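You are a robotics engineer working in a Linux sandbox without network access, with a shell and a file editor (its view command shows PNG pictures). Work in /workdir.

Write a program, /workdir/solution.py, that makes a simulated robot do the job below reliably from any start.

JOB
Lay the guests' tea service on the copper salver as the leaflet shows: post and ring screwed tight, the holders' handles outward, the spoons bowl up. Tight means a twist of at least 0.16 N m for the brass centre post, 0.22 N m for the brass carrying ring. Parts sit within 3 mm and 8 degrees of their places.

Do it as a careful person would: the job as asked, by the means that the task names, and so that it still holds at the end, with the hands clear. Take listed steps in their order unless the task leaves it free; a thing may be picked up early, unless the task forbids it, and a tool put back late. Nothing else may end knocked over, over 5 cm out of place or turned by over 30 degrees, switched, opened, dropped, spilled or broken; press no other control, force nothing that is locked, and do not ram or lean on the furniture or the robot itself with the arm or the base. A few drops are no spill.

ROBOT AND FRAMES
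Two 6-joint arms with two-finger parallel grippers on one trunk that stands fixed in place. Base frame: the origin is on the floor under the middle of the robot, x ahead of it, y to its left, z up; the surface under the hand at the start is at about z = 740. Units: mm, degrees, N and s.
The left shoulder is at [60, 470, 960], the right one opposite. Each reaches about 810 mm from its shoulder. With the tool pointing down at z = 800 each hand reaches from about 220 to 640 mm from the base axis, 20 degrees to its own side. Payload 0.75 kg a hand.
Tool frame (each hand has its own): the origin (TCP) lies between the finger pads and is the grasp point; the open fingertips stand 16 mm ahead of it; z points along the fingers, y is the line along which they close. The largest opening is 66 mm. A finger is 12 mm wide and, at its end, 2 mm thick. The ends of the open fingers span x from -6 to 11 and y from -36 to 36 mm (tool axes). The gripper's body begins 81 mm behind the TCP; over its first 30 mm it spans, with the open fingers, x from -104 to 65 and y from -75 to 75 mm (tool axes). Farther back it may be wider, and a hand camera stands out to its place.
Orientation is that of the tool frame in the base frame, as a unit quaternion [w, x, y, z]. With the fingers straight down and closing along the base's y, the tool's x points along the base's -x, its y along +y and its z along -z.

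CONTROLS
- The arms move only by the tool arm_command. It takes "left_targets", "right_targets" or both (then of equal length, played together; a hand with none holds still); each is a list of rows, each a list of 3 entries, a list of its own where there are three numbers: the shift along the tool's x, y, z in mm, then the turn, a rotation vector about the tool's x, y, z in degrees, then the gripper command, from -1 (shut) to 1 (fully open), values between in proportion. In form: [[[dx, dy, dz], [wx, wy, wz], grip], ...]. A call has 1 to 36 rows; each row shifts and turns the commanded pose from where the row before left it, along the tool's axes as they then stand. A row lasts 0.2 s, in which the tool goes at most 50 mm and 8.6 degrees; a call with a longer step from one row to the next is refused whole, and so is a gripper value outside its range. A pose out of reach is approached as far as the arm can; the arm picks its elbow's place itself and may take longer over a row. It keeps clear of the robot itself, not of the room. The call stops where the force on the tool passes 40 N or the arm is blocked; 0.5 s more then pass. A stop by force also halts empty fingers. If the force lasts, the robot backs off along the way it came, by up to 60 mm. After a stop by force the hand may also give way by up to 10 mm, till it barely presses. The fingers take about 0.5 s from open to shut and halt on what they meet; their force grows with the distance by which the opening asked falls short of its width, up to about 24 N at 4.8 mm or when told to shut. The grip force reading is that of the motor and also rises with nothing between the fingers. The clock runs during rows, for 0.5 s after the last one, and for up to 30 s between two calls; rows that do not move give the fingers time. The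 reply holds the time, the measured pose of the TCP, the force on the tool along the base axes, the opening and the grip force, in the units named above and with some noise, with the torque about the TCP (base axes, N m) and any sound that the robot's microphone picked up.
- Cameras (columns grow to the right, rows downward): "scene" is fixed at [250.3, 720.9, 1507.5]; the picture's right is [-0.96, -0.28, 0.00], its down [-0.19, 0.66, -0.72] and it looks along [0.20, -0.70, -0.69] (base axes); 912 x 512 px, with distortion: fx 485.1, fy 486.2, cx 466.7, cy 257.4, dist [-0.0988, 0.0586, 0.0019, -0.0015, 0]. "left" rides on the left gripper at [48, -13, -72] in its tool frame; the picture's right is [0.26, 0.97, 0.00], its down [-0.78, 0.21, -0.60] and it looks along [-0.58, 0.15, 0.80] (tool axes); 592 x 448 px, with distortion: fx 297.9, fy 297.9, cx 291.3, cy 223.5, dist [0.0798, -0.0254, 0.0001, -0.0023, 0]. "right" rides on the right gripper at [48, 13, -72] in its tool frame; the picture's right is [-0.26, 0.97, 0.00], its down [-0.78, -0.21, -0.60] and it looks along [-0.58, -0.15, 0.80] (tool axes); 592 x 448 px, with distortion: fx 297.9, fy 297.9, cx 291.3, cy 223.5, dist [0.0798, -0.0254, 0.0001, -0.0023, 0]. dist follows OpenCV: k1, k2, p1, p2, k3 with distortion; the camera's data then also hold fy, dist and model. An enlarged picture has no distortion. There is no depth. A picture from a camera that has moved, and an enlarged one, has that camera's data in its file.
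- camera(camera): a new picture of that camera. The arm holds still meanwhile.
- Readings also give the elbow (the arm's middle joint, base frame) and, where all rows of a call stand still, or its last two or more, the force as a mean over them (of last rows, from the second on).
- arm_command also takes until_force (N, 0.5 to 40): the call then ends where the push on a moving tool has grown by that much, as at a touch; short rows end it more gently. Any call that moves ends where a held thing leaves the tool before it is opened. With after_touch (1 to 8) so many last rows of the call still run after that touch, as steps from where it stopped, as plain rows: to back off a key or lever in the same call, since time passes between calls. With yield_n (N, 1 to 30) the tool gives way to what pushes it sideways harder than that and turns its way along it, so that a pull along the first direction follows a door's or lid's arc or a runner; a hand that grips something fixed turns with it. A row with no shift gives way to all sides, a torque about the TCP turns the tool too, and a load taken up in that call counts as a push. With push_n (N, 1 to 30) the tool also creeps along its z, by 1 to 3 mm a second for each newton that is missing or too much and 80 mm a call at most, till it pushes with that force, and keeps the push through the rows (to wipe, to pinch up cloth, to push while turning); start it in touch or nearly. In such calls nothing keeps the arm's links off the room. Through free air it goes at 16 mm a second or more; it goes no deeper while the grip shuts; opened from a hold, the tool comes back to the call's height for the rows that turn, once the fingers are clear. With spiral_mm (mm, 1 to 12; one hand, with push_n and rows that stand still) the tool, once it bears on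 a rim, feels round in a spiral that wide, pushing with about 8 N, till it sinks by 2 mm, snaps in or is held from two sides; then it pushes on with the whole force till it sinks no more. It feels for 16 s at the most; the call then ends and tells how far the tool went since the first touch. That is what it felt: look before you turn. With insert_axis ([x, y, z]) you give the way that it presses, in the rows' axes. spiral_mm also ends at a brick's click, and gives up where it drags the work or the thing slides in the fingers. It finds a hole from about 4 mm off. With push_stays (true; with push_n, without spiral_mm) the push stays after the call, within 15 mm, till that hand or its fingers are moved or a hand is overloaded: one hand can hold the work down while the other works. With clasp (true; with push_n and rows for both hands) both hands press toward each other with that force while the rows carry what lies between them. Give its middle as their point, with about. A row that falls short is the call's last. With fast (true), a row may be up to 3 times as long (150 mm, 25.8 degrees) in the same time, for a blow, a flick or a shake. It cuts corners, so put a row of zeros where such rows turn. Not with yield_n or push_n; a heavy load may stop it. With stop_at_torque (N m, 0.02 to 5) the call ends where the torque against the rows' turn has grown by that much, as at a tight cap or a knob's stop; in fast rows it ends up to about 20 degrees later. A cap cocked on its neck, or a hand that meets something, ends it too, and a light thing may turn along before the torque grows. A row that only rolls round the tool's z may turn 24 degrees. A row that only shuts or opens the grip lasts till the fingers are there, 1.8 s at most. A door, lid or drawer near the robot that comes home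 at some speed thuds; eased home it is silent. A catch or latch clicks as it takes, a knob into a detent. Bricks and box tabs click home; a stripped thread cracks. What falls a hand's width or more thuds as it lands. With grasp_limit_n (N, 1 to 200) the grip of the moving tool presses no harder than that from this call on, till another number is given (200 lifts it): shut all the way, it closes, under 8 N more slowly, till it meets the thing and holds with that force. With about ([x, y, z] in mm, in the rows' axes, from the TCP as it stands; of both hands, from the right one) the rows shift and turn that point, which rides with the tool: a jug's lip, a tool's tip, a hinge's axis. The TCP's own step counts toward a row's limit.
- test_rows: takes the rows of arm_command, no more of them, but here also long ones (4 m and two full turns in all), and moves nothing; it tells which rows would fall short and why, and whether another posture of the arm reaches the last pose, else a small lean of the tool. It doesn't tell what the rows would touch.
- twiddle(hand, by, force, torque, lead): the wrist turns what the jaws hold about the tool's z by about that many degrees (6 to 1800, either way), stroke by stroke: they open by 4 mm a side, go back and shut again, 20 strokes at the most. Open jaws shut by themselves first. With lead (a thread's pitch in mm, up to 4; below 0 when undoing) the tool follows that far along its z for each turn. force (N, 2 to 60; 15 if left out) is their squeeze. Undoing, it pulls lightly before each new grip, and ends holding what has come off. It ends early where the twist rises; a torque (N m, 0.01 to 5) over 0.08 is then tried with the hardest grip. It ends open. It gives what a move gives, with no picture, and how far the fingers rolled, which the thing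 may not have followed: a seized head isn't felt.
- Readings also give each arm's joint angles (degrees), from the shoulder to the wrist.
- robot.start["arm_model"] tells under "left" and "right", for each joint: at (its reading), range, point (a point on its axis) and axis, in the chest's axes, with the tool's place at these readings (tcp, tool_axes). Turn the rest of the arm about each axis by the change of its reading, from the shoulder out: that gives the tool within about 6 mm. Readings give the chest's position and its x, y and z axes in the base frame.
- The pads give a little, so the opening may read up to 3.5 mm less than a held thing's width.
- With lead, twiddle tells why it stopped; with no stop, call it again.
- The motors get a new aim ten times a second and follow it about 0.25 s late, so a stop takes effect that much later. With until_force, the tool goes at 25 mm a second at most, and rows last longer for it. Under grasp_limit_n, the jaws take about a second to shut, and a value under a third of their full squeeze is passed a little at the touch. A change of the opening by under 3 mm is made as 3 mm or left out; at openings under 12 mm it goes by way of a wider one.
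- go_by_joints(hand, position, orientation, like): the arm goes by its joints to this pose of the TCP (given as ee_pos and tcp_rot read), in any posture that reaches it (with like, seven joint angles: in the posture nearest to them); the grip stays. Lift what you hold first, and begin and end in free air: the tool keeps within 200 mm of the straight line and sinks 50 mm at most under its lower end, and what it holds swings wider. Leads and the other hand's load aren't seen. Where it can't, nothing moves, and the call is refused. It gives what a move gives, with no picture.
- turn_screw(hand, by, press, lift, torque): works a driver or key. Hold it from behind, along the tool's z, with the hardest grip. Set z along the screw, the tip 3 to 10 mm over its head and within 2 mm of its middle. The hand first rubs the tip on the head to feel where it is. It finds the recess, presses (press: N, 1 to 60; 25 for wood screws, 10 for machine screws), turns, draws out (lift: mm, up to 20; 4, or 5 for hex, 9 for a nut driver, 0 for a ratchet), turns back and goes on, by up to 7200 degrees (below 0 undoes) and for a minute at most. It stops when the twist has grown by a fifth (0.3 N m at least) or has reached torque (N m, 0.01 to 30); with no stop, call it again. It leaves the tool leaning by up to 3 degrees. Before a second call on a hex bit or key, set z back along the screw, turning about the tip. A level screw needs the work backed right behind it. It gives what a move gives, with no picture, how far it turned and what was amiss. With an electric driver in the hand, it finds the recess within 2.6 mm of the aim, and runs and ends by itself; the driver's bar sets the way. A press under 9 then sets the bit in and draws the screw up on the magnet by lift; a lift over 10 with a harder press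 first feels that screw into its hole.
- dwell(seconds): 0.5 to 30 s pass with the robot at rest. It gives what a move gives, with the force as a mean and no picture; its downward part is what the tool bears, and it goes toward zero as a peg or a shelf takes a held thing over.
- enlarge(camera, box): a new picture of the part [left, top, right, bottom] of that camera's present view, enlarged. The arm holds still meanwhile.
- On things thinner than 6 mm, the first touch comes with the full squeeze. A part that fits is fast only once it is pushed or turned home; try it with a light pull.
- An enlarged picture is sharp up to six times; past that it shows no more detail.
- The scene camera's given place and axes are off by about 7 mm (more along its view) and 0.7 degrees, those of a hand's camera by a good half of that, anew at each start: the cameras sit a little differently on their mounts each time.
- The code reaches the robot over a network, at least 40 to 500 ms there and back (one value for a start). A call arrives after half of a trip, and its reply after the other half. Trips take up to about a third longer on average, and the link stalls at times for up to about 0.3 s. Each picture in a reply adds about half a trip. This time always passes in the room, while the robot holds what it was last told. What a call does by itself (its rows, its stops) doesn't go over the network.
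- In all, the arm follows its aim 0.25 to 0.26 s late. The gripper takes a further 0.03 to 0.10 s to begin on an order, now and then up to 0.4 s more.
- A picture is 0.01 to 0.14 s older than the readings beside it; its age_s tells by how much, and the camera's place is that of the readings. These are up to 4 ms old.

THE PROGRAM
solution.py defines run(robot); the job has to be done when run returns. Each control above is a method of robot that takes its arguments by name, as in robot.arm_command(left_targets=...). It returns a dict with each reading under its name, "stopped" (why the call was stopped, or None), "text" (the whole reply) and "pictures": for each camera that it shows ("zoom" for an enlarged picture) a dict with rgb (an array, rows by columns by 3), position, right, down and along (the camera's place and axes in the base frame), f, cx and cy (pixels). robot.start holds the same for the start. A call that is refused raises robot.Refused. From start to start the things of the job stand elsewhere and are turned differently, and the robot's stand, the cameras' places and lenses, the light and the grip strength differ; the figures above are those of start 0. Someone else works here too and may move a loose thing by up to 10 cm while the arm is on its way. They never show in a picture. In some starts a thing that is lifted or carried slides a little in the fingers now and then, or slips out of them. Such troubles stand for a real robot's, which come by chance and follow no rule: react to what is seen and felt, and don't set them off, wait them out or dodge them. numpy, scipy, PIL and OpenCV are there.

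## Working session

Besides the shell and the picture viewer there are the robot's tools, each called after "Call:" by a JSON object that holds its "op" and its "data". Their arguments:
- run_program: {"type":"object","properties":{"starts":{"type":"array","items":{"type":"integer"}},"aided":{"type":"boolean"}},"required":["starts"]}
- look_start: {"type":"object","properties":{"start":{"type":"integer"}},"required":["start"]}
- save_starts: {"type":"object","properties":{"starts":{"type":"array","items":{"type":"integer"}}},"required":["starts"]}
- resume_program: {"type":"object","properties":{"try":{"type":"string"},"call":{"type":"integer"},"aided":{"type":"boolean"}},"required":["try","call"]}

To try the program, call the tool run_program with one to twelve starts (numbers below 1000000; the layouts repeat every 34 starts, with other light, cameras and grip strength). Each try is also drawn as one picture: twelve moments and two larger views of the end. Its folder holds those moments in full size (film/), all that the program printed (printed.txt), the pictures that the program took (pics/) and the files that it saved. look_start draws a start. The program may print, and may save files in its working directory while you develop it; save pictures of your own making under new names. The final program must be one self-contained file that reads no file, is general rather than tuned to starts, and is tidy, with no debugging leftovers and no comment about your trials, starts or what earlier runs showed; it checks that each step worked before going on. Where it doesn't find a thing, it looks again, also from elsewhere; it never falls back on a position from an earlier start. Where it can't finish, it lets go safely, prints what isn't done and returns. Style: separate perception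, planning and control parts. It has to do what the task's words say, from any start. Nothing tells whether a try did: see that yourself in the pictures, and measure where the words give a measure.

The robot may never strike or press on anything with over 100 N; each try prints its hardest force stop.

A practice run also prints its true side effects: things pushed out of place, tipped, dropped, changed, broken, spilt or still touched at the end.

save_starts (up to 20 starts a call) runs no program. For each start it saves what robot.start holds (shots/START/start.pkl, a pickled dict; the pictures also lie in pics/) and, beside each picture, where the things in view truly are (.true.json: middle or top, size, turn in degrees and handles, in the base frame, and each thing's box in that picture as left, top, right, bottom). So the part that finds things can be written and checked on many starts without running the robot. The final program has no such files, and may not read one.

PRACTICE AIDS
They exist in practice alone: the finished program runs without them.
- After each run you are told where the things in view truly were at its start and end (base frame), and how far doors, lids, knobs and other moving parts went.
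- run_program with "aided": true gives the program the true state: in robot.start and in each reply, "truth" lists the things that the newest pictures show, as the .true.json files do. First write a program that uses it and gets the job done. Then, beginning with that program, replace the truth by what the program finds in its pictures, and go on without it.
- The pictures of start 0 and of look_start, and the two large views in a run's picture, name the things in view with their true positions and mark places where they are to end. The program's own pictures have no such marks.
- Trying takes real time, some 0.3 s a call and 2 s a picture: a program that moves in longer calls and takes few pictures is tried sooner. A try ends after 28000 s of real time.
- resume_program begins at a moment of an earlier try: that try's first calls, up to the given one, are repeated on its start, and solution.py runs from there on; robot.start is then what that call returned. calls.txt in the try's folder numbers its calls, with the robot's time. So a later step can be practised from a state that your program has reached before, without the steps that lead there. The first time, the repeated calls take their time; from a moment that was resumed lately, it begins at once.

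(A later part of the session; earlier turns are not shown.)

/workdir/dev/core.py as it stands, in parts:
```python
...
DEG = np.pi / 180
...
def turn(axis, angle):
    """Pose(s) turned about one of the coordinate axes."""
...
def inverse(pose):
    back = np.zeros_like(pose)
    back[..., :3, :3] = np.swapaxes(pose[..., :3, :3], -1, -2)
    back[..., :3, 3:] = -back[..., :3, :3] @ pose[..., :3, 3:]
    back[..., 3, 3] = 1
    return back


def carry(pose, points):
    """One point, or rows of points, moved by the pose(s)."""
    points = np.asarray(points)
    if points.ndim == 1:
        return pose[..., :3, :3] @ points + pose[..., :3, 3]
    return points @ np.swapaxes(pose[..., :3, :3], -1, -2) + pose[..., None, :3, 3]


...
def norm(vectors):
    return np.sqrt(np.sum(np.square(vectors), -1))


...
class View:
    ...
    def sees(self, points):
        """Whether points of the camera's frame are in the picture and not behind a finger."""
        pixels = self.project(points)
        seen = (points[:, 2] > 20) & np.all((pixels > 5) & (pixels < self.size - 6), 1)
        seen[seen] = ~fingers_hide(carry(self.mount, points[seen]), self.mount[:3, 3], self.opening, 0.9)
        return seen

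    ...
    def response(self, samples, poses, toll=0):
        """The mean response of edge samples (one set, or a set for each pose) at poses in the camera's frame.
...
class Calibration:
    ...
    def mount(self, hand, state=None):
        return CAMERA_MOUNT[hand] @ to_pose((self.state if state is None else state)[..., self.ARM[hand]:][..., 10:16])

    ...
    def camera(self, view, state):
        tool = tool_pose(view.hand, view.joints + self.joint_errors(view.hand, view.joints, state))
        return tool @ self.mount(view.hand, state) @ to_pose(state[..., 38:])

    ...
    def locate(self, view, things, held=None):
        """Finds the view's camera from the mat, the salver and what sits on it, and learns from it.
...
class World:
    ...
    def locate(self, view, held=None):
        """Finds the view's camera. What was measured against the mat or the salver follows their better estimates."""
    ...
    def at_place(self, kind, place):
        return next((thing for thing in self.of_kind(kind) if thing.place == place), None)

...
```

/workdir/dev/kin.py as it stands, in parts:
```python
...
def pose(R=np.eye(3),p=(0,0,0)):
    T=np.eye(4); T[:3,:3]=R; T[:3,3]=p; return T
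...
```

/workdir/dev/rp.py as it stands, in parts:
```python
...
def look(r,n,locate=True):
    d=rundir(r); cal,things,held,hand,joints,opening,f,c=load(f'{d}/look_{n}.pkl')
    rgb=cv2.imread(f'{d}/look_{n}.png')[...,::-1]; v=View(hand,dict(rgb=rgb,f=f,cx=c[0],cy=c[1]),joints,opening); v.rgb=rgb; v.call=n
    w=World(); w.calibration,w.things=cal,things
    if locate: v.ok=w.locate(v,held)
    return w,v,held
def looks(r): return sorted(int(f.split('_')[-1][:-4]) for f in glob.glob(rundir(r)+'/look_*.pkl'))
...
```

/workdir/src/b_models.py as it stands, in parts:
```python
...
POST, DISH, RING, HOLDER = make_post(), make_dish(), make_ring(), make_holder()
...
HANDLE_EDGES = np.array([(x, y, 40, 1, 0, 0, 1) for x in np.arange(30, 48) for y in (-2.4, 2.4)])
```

View /workdir/v/m.png

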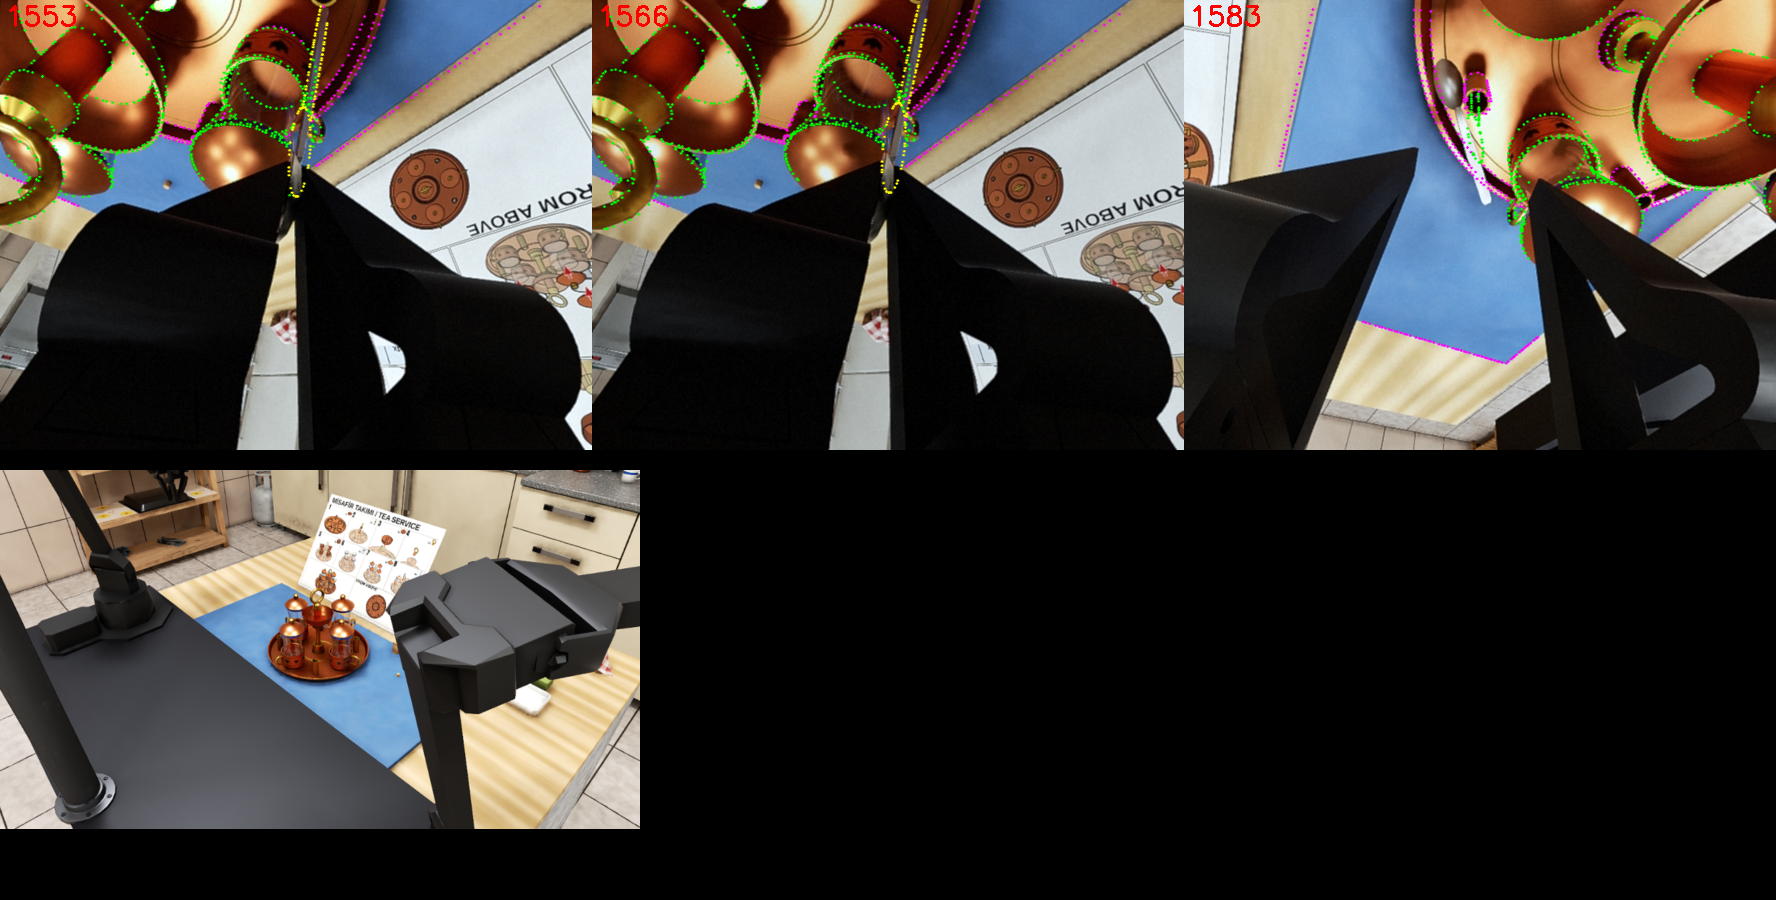

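```bash
cd /workdir; cat > dev/t24.py <<'EOF'
from rp import *
r='027_start2'
for n in [n for n in looks(r) if 552<=n<=1964][::5]:
    w,v,held=look(r,n,False); t=w.at_place(HOLDER,3)
    if t is None: continue
    v.mount=w.calibration.mount(v.hand); v.camera=w.calibration.camera(v,np.r_[w.calibration.state,np.zeros(6)])
    if v.sees(carry(inverse(v.camera)@t.pose,HANDLE_EDGES[:,:3])).mean()<.9 or norm(v.camera[:3,3]-t.middle)>300: continue
    w.locate(v,held)
    sp=np.arange(-30,31,2)*DEG; ps=inverse(v.camera)@t.pose@turn(Z,sp); rs=v.response(HANDLE_EDGES,ps)
    print(n,'%.2f at %.0f'%(rs.max(),sp[rs.argmax()]/DEG),end='; ',flush=True)
EOF
cd dev; python3 t24.py; grep -n "def fingers_hide" -A22 ../src/b_models.py; grep -n "BODY_SKIN\|FOREARM_SKIN" ../src/b_models.py
```

```text
552 0.55 at 0; 794 0.54 at 10; 889 0.40 at 18; 919 0.45 at 20; 1104 0.33 at -24; 1131 0.49 at 8; 1163 0.52 at 16; 1196 0.43 at 12; 1324 0.35 at 12; 1342 0.38 at 10; 1394 0.35 at 0; 1442 0.21 at -30; 1471 0.43 at 10; 1511 0.06 at -16; 1750 0.51 at 4; 1957 0.47 at 20; 182:def fingers_hide(points, eye, opening, margin):
183-    return np.any([FINGER.hides(points * flip - [0, opening / 2, 0], eye * flip - [0, opening / 2, 0], margin)
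184-                   for flip in np.array([[1, 1, 1], [1, -1, 1]])], 0)
185-
186-
187-def pinch(points, opening):
188-    """How wide the fingers stand when they have closed on points of the tool's frame, and where their middle is."""
189-    low, high, face = (np.interp(-points[:, 2], -FINGER_SECTIONS[:, 0], FINGER_SECTIONS[:, i]) for i in (1, 2, 3))
190-    caught = (points[:, 2] < FINGERTIP) & (points[:, 0] > low) & (points[:, 0] < high) & (np.abs(points[:, 1]) < opening / 2 + face)
191-    one, other = (np.max(side * points[caught, 1] - face[caught], initial=-opening) for side in (1, -1))
192-    return one + other, (one - other) / 2
193-
194-
195-def fingers_shape(opening):
196-    outlines = [np.add(FINGER_OUTLINE, [0, opening / 2, 0]) * [1, side, 1] for side in (1, -1)]
197-    return Shape(lines=[line(a, b, (-UP, -UP)) for outline in outlines for a, b in zip(outline, outline[1:])])
198-
199-
200-class Site:
201-    """A place to pinch a thing: the point between the pads, the width, and the ways that the fingers may close.
202-
203-    `headings` are the directions of the closing line about the thing's axis. `depth` tells how far the fingertips pass
204-    the point, and `aside` where it lies along the tool's x. `hold` is the cost of an insecure grip, and `swivel` that of
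171:FINGER_SKIN, BODY_SKIN = FINGER.skin(5.5), {hand: body.skin(12) for hand, body in GRIPPER_BODY.items()}
172:FOREARM_SKIN = Piece([(28, -200), (28, 0)]).skin(25)
```

```bash
cd /workdir; wc -l src/*.py; cat src/e_control.py
```

```text
   187 src/a_geometry.py
   321 src/b_models.py
   637 src/c_perception.py
   466 src/d_planning.py
   195 src/e_control.py
   412 src/f_job.py
  2218 total


# ======================================================================================================================
# Control
# ======================================================================================================================

ROW_TIME, MOST_ROWS = 0.2, 36
ROW_SHIFT, ROW_TURN, ROW_ROLL = 47.0, 8.3 * DEG, 23 * DEG       # the most that is asked of one row
BRISK, STEADY, SLOW = 190.0, 70.0, 22.0     # speeds of the tool in mm/s; a turn counts by the arc at TURN_RADIUS
TURN_RADIUS = 300.0
TCP = np.zeros(3)


class Setback(Exception):
    """A step has not gone as planned."""


def strides(hand, way):
    """How far the tool shifts and turns between each two postures of a way."""
    tools = tool_pose(hand, way)
    steps = to_step(inverse(tools[:-1]) @ tools[1:])
    return norm(steps[:, :3]), np.maximum(norm(steps[:, 3:]), np.abs(np.diff(way, axis=0)[:, 5]))


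class Arm:
    """One arm, whose soft joints sag under their load and come to rest anywhere in a band about their aim.

    The aim therefore leads each joint by the edge of that band in its direction of travel. `reading` and `aim` are in
    the motors' terms, `joints` and `tool` in those of the room.
    """

    SAG = np.array([0, 0.15, 0.118, 0.65, 0.3, 0]) * DEG            # for each N m of load
    PLAY = np.array([0.15, 0.17, 0.33, 0.15, 0.18, 0.17]) * DEG     # half the band without a load
    DRAG = np.array([0, 0.085, 0, 0, 0, 0]) * DEG                   # what each N m of load adds to that
    STIR = 0.025 * DEG          # the least change of a joint that is asked for
    JERK = 0.35 * DEG           # the wrist's joints can't make smaller steps than this

    def __init__(self, robot, hand, calibration):
        self.robot, self.hand, self.calibration = robot, hand, calibration
        self.signs = np.where([True, False, False, True, False, True], -SIDE[hand], 1)
        self.aim, self.command, self.trim, self.opening = None, None, np.eye(4), FULL_OPENING
        self.note(robot.start)

    def note(self, reply):
        """Takes the readings of a reply. The joint angles are coarse, so the tool's pose is used to refine them."""
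        self.readings = {key[len(self.hand) + 1:]: value for key, value in reply.items() if key.startswith(self.hand)}
        self.gap, self.stopped = self.readings["finger_gap"], reply["stopped"]
        coarse = np.array(self.readings["joint angles"])[[0, 1, 3, 4, 5, 6]] * DEG * self.signs
        tool = tool_pose(self.hand, coarse)
        spin = Rotation.from_quat(np.roll(self.readings["tcp_rot"], -1)) * Rotation.from_matrix(tool[:3, :3]).inv()
        weights = 1 / np.r_[np.full(3, 0.12), np.full(3, 0.06 * DEG), np.full(6, 0.03 * DEG)]
        rates = np.vstack([jacobian(self.hand, coarse, tool[:3, 3]), np.eye(6)]) * weights[:, None]
        errors = np.r_[self.readings["ee_pos"] - tool[:3, 3], spin.as_rotvec(), np.zeros(6)] * weights
        self.reading = coarse + np.linalg.lstsq(rates, errors, rcond=None)[0]

    @property
    def joints(self):
        return self.reading + self.calibration.joint_errors(self.hand, self.reading)

    @property
    def tool(self):
        return self.trim @ tool_pose(self.hand, self.joints)

    def call(self, control, **arguments):
        try:
            return getattr(self.robot, control)(**arguments)
        except self.robot.Refused as refusal:
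            self.aim = None
            raise Setback(f"the {self.hand} arm refused: {refusal}") from refusal

    def picture(self):
        picture = self.call("enlarge", camera=self.hand, box=[0, 0, 592, 448])["pictures"]["zoom"]
        return View(self.hand, picture, self.reading, self.gap)

    def agree_with(self, view):
        """Takes the view's word for where the tool is, as long as the arm stays near."""
        self.trim = view.tool @ inverse(tool_pose(self.hand, self.joints))

    def anchor(self):
        """Makes the aim known again, by an absolute move to where the arm stands."""
        aim = self.aim_for(self.reading)
        pose = tool_pose(self.hand, aim)
        self.note(self.call("go_by_joints", hand=self.hand, position=pose[:3, 3].tolist(), like=self.readings["joint angles"],
                            orientation=np.roll(Rotation.from_matrix(pose[:3, :3]).as_quat(), 1).tolist()))
        self.aim, self.command = aim, pose

    def send(self, aims):
        """Commands the joint angles, in a row or more each. The robot takes rounded rows, so each makes up for the last."""
        if self.aim is None:
            self.anchor()
        aims = np.vstack([self.aim, aims])
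        shifts, turns = strides(self.hand, aims)
        counts = np.maximum(shifts / ROW_SHIFT, turns / np.where(np.diff(aims, axis=0)[:, :5].any(1), ROW_TURN, ROW_ROLL))
        aims = np.vstack([np.linspace(one, other, int(count) + 2)[1:] for one, other, count in zip(aims, aims[1:], counts)])
        for first in range(0, len(aims), MOST_ROWS):
            part, rows = aims[first:first + MOST_ROWS], []
            for pose in tool_pose(self.hand, part):
                step = to_step(inverse(self.command) @ pose)
                rows.append([step[:3].round(1).tolist(), (step[3:] / DEG).round(2).tolist(),
                             float(2 * self.opening / FULL_OPENING - 1)])
                self.command = self.command @ to_pose(np.r_[rows[-1][0], np.multiply(rows[-1][1], DEG)])
            self.note(self.call("arm_command", **{f"{self.hand}_targets": rows}))
            self.aim = None if self.stopped else part[-1]
            if self.stopped:
                raise Setback(f"the {self.hand} arm was stopped: {self.stopped}")

    def aim_for(self, reading, lead=0.0):
        """The aim at which the joints stand at the reading: in the middle of their bands, or so many half bands on."""
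        torques = weight_torques(self.hand, reading)
        return reading - self.SAG * torques + lead * (self.PLAY + self.DRAG * np.abs(torques))

    def follow(self, way, speed, pressing=False, urge=1.0):
        """Moves along a way of joint angles, easing in and out; `urge` scales the lead of the aims.

        Unless it is pressing on something, the arm ends with its aims in the middle of their bands, where the joints
        don't creep.
        """
        way = np.vstack([self.joints, way])
        shifts, turns = strides(self.hand, way)
        travel = np.r_[0, np.cumsum(np.maximum(shifts, TURN_RADIUS * turns))]
        ramp = 3 if travel[-1] > 4 * speed * ROW_TIME else 1
        count = int(travel[-1] / (speed * ROW_TIME)) + ramp
        pace = np.minimum(np.minimum(np.arange(count), np.arange(count)[::-1]) + 1, ramp)
        way = np.column_stack([np.interp(travel[-1] * np.cumsum(pace) / pace.sum(), travel, joint) for joint in way.T])
        reached, headings, aims = self.reading, np.zeros(6), []
        for goal in way - self.calibration.joint_errors(self.hand, way - self.joints + self.reading):
            moving = np.abs(goal - reached) > self.STIR
            headings, reached = np.where(moving, np.sign(goal - reached), headings), np.where(moving, goal, reached)
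            aims.append(self.aim_for(reached, urge * headings))
        self.send(aims if pressing else aims + [aims[-1], self.aim_for(reached)])

    def way_along(self, tools, point=TCP, stiffness=JERK):
        """Joint angles that take a point of the tool along with the poses.

        A joint of the wrist that would move less than `stiffness` stays, and the arm makes up for it.
        """
        tools = inverse(self.trim) @ tools
        way = np.unwrap(np.vstack([self.joints, joints_for(self.hand, within_reach(self.hand, tools, point)[0])]), axis=0)[1:]
        if not np.isfinite(way).all():
            raise Setback(f"the {self.hand} arm can't reach")
        still = 3 + np.flatnonzero(np.abs(way - self.joints).max(0)[3:] < stiffness)
        way[:, still] = self.joints[still]
        for joints, goal in zip(way, carry(tools, point)):
            for _ in range(2):
                at = carry(tool_pose(self.hand, joints), point)
                joints[:3] += np.linalg.solve(jacobian(self.hand, joints, at)[:3, :3], goal - at)
        return way

    def slide(self, tool, speed=STEADY, point=TCP, stiffness=JERK, pressing=False):
        """Moves straight to a pose of the tool."""
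        count = int(norm(tool[:3, 3] - self.tool[:3, 3]) / 4) + 3
        self.follow(self.way_along(between(self.tool, tool, count)[1:], point, stiffness), speed, pressing)

    def settle(self, tool, point=TCP, tolerances=(0.7, 1.2, 0.7)):
        """Brings a point of the tool to its place by the waist, shoulder and elbow, each to within its tolerance.

        The shoulder moves on its own, as it shakes the other joints loose.
        """
        urge, asked = np.ones(6), np.zeros(6)
        for _ in range(10):
            change = self.way_along(tool[None], point, np.inf)[0] - self.joints
            levers = norm(jacobian(self.hand, self.joints, carry(self.tool, point))[:3, :3].T)
            due = np.abs(change[:3]) * levers > tolerances
            if not due.any():
                return
            urge += np.clip(0.5 * change * np.sign(asked) / (self.aim_for(self.reading, 1) - self.aim_for(self.reading)), -0.2, 0.2)
            asked = change * np.r_[[0, 1, 0] if due[1] else due, 0, 0, 0]
            self.follow(self.joints + asked, SLOW, urge=urge)

    def dip(self, tool, point, beyond):
        """Lowers a point of the tool onto its place, and `beyond` it, by the shoulder alone, which is the truest way."""
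        self.settle(tool, point, (0.35, np.inf, 0.45))
        goal = self.joints
        goal[1] = (self.way_along(tool[None], point, np.inf)[0, 1]
                   + beyond / norm((carry(tool, point) - SHOULDER[self.hand])[:2]))
        self.follow(goal, SLOW, pressing=True)

    def twist(self, axis, angle, press):
        """Turns the tool clockwise about the upright through a point, pressing `press` down. Returns the torque."""
        spins = np.linspace(0, -angle, int(angle / (8 * DEG)) + 2)[1:]
        tools = shift(z=-press) @ turned_about(axis, spins[:, None] * UP) @ self.tool
        self.follow(self.way_along(tools, stiffness=2 * DEG), BRISK, pressing=True)
        return self.readings["torque"][2]

    def roll(self, angle):
        """Rolls the free hand about its own axis."""
        self.send(self.aim_for(self.reading) + np.outer([0, angle], np.eye(6)[5]))

    def relax(self):
        """Stops pressing on whatever the hand touches."""
        self.send([self.aim_for(self.reading)])

    def set_opening(self, opening):
        self.opening = opening
        self.send([self.aim_for(self.reading) if self.aim is None else self.aim])
```

```bash
cd /workdir; cat src/f_job.py | head -420
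```

```text
# ======================================================================================================================
# The job
# ======================================================================================================================

SEARCH_AREA = np.array([[-200.0, -445.0], [262.0, 485.0]])      # in the mat's frame
TORQUE_MARGIN = 0.18        # N m over what is asked, as the reading includes the wrist's friction
MOST_TURNS = 9 * 2 * np.pi  # twice what a thread takes
PRESS = 2.5                 # how far the aim passes a thing's seat as it is set down
COLUMN_TOP = 935.0          # of the post with the ring on it
MOST_TRIES = 10             # for each place


def alike(one, other, distance, angle):
    step = to_step(inverse(one) @ other)
    return norm(step[:3]) < distance and norm(step[3:]) < angle


def pointing_down(hand, x, y, z):
    return joints_for(hand, shift(x, y, z) @ turn(Y, np.pi))


class Job:
    """One arm works at a time, while the other waits aside.

    `held` is the thing in the working hand and `grasp` the way it is held, or is about to be. `traces` are the spots
    where things were lost that haven't been looked for yet, and `astray` tells that the salver has been lost.
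    """

    def __init__(self, robot):
        self.world = World()
        self.arms = {hand: Arm(robot, hand, self.world.calibration) for hand in SIDE}
        self.arm, self.held, self.grasp = self.arms["right"], None, None
        self.traces, self.penalties, self.astray = [], {}, False

    @property
    def in_hand(self):
        return inverse(self.grasp.pose)

    # Moving

    def unseen(self):
        """The height up to which there may be things that haven't been found."""
        missing = [kind for kind in KINDS if len(self.world.of_kind(kind)) + bool(self.held and self.held.kind is kind) < kind.count]
        return max([MAT_Z + kind.height for kind in missing] + [COLUMN_TOP * self.astray])

    def reach(self, tool):
        return joints_for(self.arm.hand, within_reach(self.arm.hand, tool)[0])

    def go(self, joints):
        """Takes the working arm, with what it holds, over everything to the joint angles."""
        arm = self.arm
        load = carry(self.in_hand, self.held.kind.skin) if self.held else np.zeros((0, 3))
        legs = plan_route(Clutter(self.world), arm.hand, arm.joints, joints, max(arm.gap, arm.opening), load,
                          max(CARRY_HEIGHT, self.unseen() + 15))
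        if legs is None:
            raise Setback(f"the {arm.hand} arm finds no free way")
        arm.trim = np.eye(4)
        for leg, speed in zip(legs, (BRISK, BRISK, STEADY)):
            if np.ptp(leg, axis=0).max() > 0.3 * DEG:
                arm.follow(leg, speed)

    def park(self):
        self.go(pointing_down(self.arm.hand, 300, 600 * SIDE[self.arm.hand], 1060))

    def use(self, hand):
        if self.arm is not self.arms[hand]:
            self.park()
            self.arm = self.arms[hand]

    # Looking

    def look(self):
        """A view from where the hand stands, which also tells where the hand and the salver truly are."""
        view = self.arm.picture()
        if not self.world.locate(view, self.held and (self.held.kind, self.in_hand)) and view.salver_due > 100:
            self.astray = True
            raise Setback("the salver isn't where it was")
        self.arm.agree_with(view)
        return view

    def overview(self):
        """Looks for the salver from high up."""
        x, y = self.world.calibration.salver()[:2, 3] + RANDOM.normal(size=2) * 20
        self.go(pointing_down(self.arm.hand, max(x - 220, 250), y + 60 * SIDE[self.arm.hand] - 30, 1050))
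        self.astray = False
        self.look()

    def find_salver(self):
        """Calibrates each hand's camera on its fingers, and its arm on the salver."""
        for hand, lanes in (("left", (170, 280, 60, 220)), ("right", (-60, 30, -150, -10))):
            self.use(hand)
            mounted, views = False, 0
            for i, lane in enumerate(2 * lanes):
                self.go(pointing_down(hand, 260 + 50 * (i // 4), lane, 1010))
                view = self.arm.picture()
                mounted = mounted or self.world.calibration.fit_mount(view)
                if mounted and self.world.locate(view):
                    self.world.views.append(view)
                    views += 1
                if views == 2:
                    break
            else:
                raise Setback("the salver isn't to be seen")
            self.scan(*SEARCH_AREA, 1.4, [hand])

    def scan(self, low, high, looks, hands=None):
        """Takes views of a region of the mat's frame, till they show each spot about so many times."""
        x, y = grid(*np.linspace(low, high, 32).T)
        for hand in hands or sorted(SIDE, key=lambda hand: hand != self.arm.hand):
            for _ in range(8):
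                spots = carry(self.world.calibration.mat(), np.column_stack([x, y, 0 * x]))
                needs = np.clip(looks + 0 * x - sum(coverage(view.hand, view.camera, spots) for view in self.world.views), 0, 1)
                needs *= (spots[:, 1] * SIDE[hand] > 30 * SIDE[hand] - 20) * (spots[:, 0] > 180)
                needs *= np.where(self.world.beyond_mat(spots).max(1) < 30, 1, 0.5)
                if needs.sum() < 0.03 * len(spots):
                    break
                joints, gain = plan_look(Clutter(self.world, unseen=self.unseen()), hand, self.arms[hand].joints, spots, needs,
                                         self.world.views)
                if gain < 0.015 * len(spots):
                    break
                self.use(hand)
                self.arm.opening = FULL_OPENING
                self.go(joints)
                self.world.views.append(self.look())

    def search(self):
        """Looks for what is missing: about the spots where it was lost, then everywhere, more and more closely."""
        spots = [carry(inverse(self.world.calibration.mat()), trace)[:2] for trace in self.traces]
        stages = [(spot - reach, spot + reach, looks, True) for reach, looks in ((80, 1.4), (150, 2.2)) for spot in spots]
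        stages += [(*SEARCH_AREA, looks, bool(spots) or looks > 3) for looks in (1.4, 2.6, 3.8)]
        for low, high, looks, anyhow in stages:
            if self.world.missing():
                self.scan(low, high, looks)
                recognise(self.world, low, high, anyhow)
        self.traces = []

    def lose(self, things):
        """Strikes off things that aren't where they were thought to be."""
        for thing in things:
            self.world.things.remove(thing)
            self.traces.append(thing.middle)
        if things:
            self.world.views.clear()
            raise Setback(f"the {things[0].kind.name} isn't where it was")

    def sight(self, thing):
        """Looks at a thing from where the hand stands, corrects its pose, and checks its neighbours."""
        view = self.look()
        self.lose(vanished(self.world, view) if measure(self.world, [view], thing) else [thing])

    def measure_held(self):
        """Looks how the thing sits in the hand."""
        in_hand = fit_held(self.world, self.look(), self.held.kind, self.in_hand) if self.arm.gap > 1 else None
        if in_hand is not None:
            self.grasp = self.grasp.shifted_to(inverse(in_hand))
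        elif not max(self.grasp.width - 5, 1) < self.arm.gap < self.grasp.width + 2:
            raise Setback(f"the {self.held.kind.name} isn't between the fingers")

    # Handling

    def grip_for(self, plan, near=None):
        """Chooses the grasp for a plan, and returns the tool's pose for it."""
        penalty = self.penalties.get((plan.thing, plan.hand), 0)
        grip = plan_grip(self.world, plan, penalty, near)
        if grip is None:
            raise Setback(f"there is no grip on the {plan.thing.kind.name}")
        plan.grasp = grasps_of(plan.thing.kind)[grip[0]]
        return grip[1]

    def approach(self, plan):
        """Brings the open fingers to just before the plan's thing, looking at it on the way; returns the tool's goal."""
        self.use(plan.hand)
        arm, thing = self.arm, plan.thing
        tool = self.grip_for(plan)
        for _ in range(3):
            arm.opening = max(plan.grasp.opening, 40)
            self.go(self.reach(tool @ shift(z=-plan.grasp.back)))
            self.sight(thing)
            tool = self.grip_for(plan, tool)
            if alike(arm.tool, tool @ shift(z=-plan.grasp.back), 14, 14 * DEG):
                break
        else:
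            raise Setback(f"the hand doesn't come to rest before the {thing.kind.name}")
        self.grasp, arm.opening = plan.grasp, plan.grasp.opening
        arm.slide(tool @ shift(z=8 - self.grasp.back))
        arm.slide(tool @ shift(z=-self.grasp.depth - 4))
        level = self.grasp.pose[2, 3] * UP
        before = carry(thing.pose, level)
        self.sight(thing)
        tool = shift(*carry(thing.pose, level) - before) @ tool
        arm.settle(tool @ shift(z=-self.grasp.depth - 4), tolerances=(1, 4, 1.5))
        return tool

    def close_on(self, thing, tool):
        """Takes hold of the thing with the tool at a pose."""
        arm = self.arm
        arm.slide(tool, SLOW)
        arm.settle(tool)
        arm.set_opening(0)
        miss = inverse(tool) @ arm.tool
        miss[1, 3] = 0
        self.held, self.grasp = thing, self.grasp.shifted_to(self.grasp.pose @ miss)
        self.world.things.remove(thing)
        self.world.views.clear()
        if not max(self.grasp.width - 5.5, 1) < arm.gap < self.grasp.width + 3:
            self.let_go()
            raise Setback(f"the fingers didn't close on the {thing.kind.name}")

    def bring(self, places):
        """Carries the held thing to hover over the first of the places that it can go in; returns that and the pose."""
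        arm, tool = self.arm, None
        for _ in range(6):
            self.measure_held()
            release = plan_release(Clutter(self.world), arm.hand, self.grasp, places(), tool)
            if release is None:
                raise Setback(f"there is no way to put the {self.held.kind.name} down")
            place, pose = release
            tool, foot = pose @ self.grasp.pose, self.in_hand[:3, 3]
            hover = within_reach(arm.hand, shift(z=place.depth + HOVER) @ tool, foot)[0]
            if alike(arm.tool, hover, 7, 4 * DEG):
                return place, pose
            if alike(arm.tool, hover, 18, 15 * DEG):
                arm.slide(hover, point=foot)
            else:
                self.go(self.reach(hover))
        raise Setback(f"the {self.held.kind.name} doesn't come to rest over its place")

    def lower(self, place, pose):
        """Lowers the held thing into its place, step by step. Returns by how much it stays too high."""
        arm, foot, tool = self.arm, self.in_hand[:3, 3], pose @ self.grasp.pose

        def height():
            return carry(arm.tool, foot)[2] - pose[2, 3]

        entry = shift(z=max(place.depth - 1, 0)) @ tool
        poised = arm.way_along(entry[None], foot)[0]
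        poised[1] -= 8 / norm((carry(entry, foot) - SHOULDER[arm.hand])[:2])
        arm.follow(poised, SLOW)
        goal = max(place.depth - 6, -PRESS)
        arm.dip(entry, foot, max(place.depth - 1, 0) - goal)
        stalls = 0
        while stalls < 2 and (goal > -PRESS or height() > 1.5):
            stalls = stalls + 1 if height() > goal + 3.5 else 0
            goal = max(goal if stalls else height() - 10, -PRESS)
            arm.slide(shift(z=goal) @ tool, SLOW, foot, 2 * DEG, pressing=True)
        return height()

    def put(self, places):
        """Sets the held thing into the first of the places that it can go in, feeling about if it catches on the rim."""
        for nudge in ((0, 0), (0, 0), (1.3, 0), (0, 1.3), (-1.3, 0), (0, -1.3)):
            place, pose = self.bring(places)
            height = self.lower(place, shift(*nudge) @ pose)
            self.world.calibration.loosen_salver(1.5 * (place.name is not None))
            if height < 3 + THREAD_DEPTH * place.threaded:
                self.held.place = place.name
                return
            self.arm.slide(shift(z=place.depth + HOVER - height) @ self.arm.tool)
        raise Setback(f"the {self.held.kind.name} doesn't go in")

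    def screw(self):
        """Screws the held thing home, pressing down so that the salver doesn't turn along."""
        arm, thing, turned, torques = self.arm, self.held, 0.0, [0.0, 0.0]
        while min(torques[-2:]) < TIGHT[thing.kind] + TORQUE_MARGIN:
            if turned > MOST_TURNS:
                raise Setback(f"the {thing.kind.name} doesn't get tight")
            if arm.reading[5] > JOINT_HIGH[5] - 8 * DEG:
                self.regrip()
            step = min(JOINT_HIGH[5] - arm.reading[5], (5 if torques[-1] > 0.17 else 22) * DEG)
            torques.append(arm.twist(carry(arm.tool, self.in_hand[:3, 3]), step, 4.0))
            turned += step
        thing.tight = True

    def regrip(self):
        """Lets go of a thing on its thread, winds the wrist back and takes hold again."""
        arm, thing = self.arm, self.held
        self.let_go(FULL_OPENING - 10)
        arm.roll(-(thing.kind.period or arm.reading[5] - JOINT_LOW[5]))
        self.world.calibration.loosen_salver(1.5)
        self.sight(thing)
        seat = shift(*self.world.calibration.salver()[:2, 3], thing.pose[2, 3])
        spins = yaw_of(thing.pose) + (np.array([0, np.pi]) if thing.kind.period else circle(360))
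        grasps = grasps_of(thing.kind)
        self.grasp = grasps[np.argmax(np.where(grasps.coaxial, tilt_of(grasps.pose), 0))]
        tools = seat @ turn(Z, spins) @ self.grasp.pose
        self.close_on(thing, tools[norm(to_step(inverse(arm.tool) @ tools)[:, 3:]).argmin()])

    def let_go(self, opening=None):
        """Opens the fingers on the held thing, which is then thought to be where it was."""
        arm, thing = self.arm, self.held
        arm.relax()
        thing.pose, self.held = arm.tool @ self.in_hand, None
        self.world.things.append(thing)
        arm.set_opening(opening or self.grasp.opening)

    def withdraw(self):
        """Draws the open fingers back from a thing."""
        grasp, self.grasp = self.grasp, None
        self.arm.slide(self.arm.tool @ shift(z=-grasp.back))
        self.arm.set_opening(max(grasp.opening, 40))

    def candidates(self, kind, name):
        """The thing that sits in a place, if one does, or else those that may be put there."""
        seated = self.world.at_place(kind, name)
        return [seated] if seated else [thing for thing in self.world.of_kind(kind) if thing.place is None]

    def fill(self, kind, name):
        """One move towards having a thing of the kind sit in the place of that name, and tight if it has a thread."""
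        def own_place():
            return next(place for place in places_for(self.world, kind) if place.name == name)

        def places():
            first = plan.via or own_place()
            if plan.tipping:
                first.allow_tipping()
            return [first] + stopovers(self.world, thing)

        things, plan = self.candidates(kind, name), None
        for close in (np.inf, CLOSE_COST) * bool(things):
            plan = plan or plan_transfer(self.world, things, own_place(), self.penalties, close)
        if plan is None:
            self.penalties.clear()
            raise Setback(f"there is no {kind.name} to be had")
        thing, depth = plan.thing, origin_of(self.world, plan.thing).depth
        try:
            self.close_on(thing, self.approach(plan))
            if thing.place is None:
                self.arm.slide(shift(z=depth + HOVER) @ self.arm.tool)
                self.put(places)
            if kind in TIGHT and thing.place is not None:
                self.screw()
            self.let_go()
            self.withdraw()
            self.sight(thing)
        except Setback:
            self.penalties[thing, plan.hand] = self.penalties.get((thing, plan.hand), 0) + plan.misgivings()
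            raise
        thing.place = self.world.place_of(thing, 1 if kind in (HOLDER, GLASS, LID, SPOON) else 1.8)

    def recover(self):
        """Frees the working hand after a setback: what it still holds is set down, and it draws back."""
        arm, thing = self.arm, self.held
        if thing and arm.gap <= 1:
            self.traces.append(carry(arm.tool @ self.in_hand, thing.kind.shape.centre))
            self.held = None
        elif thing:
            if thing.place is None:
                if self.astray:
                    self.overview()
                self.put(lambda: stopovers(self.world, thing) + last_resorts(self.world, thing, arm.tool @ self.in_hand))
            self.let_go()
        if self.grasp:
            self.withdraw()
        if self.astray:
            self.overview()

    def inspect(self):
        """Looks the laid salver over from several sides; what is out of place is then due again."""
        self.world.views.clear()
        centre = carry(inverse(self.world.calibration.mat()), self.world.calibration.salver()[:3, 3])[:2]
        self.scan(centre - 100, centre + 100, 2.2)
        for thing in self.world.things:
            if measure(self.world, self.world.views, thing):
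                thing.place = self.world.place_of(thing, 1.25 if thing.kind in (HOLDER, GLASS, LID, SPOON) else 2.5)

    def due(self):
        """The kinds and the names of the places that are still to be done, in the leaflet's order."""
        sitting = {(thing.kind, thing.place) for thing in self.world.things if thing.tight or thing.kind not in TIGHT}
        return [(kind, place.name) for kind in KINDS for place in places_for(self.world, kind) if (kind, place.name) not in sitting]

    def lay(self):
        """Works through the leaflet, and starts a step anew where it goes wrong."""
        tries, inspected = collections.Counter(), False
        while self.due() or not inspected:
            step = (self.due() or [None])[0]
            tries[step] += 1
            if tries[step] > MOST_TRIES:
                return
            try:
                self.recover()
                if self.traces or step and not self.candidates(*step):
                    self.search()
                if step is None:
                    self.inspect()
                elif step in self.due():
                    self.fill(*step)
                inspected = step is None
            except Setback as setback:
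                print(f"Setback: {setback}.")

    def finish(self):
        """Leaves the hands empty and clear."""
        for _ in range(3):
            try:
                self.recover()
                self.park()
                return
            except Setback as setback:
                print(f"Setback: {setback}.")


def run(robot):
    job = Job(robot)
    try:
        job.find_salver()
        job.lay()
    except Setback as setback:
        print(f"Giving up: {setback}.")
    job.finish()
    undone = collections.Counter(kind.name for kind, _ in job.due())
    print("Not done: " + ", ".join(f"{count} x {name}" for name, count in undone.items()) if undone else "The service is laid.")
```

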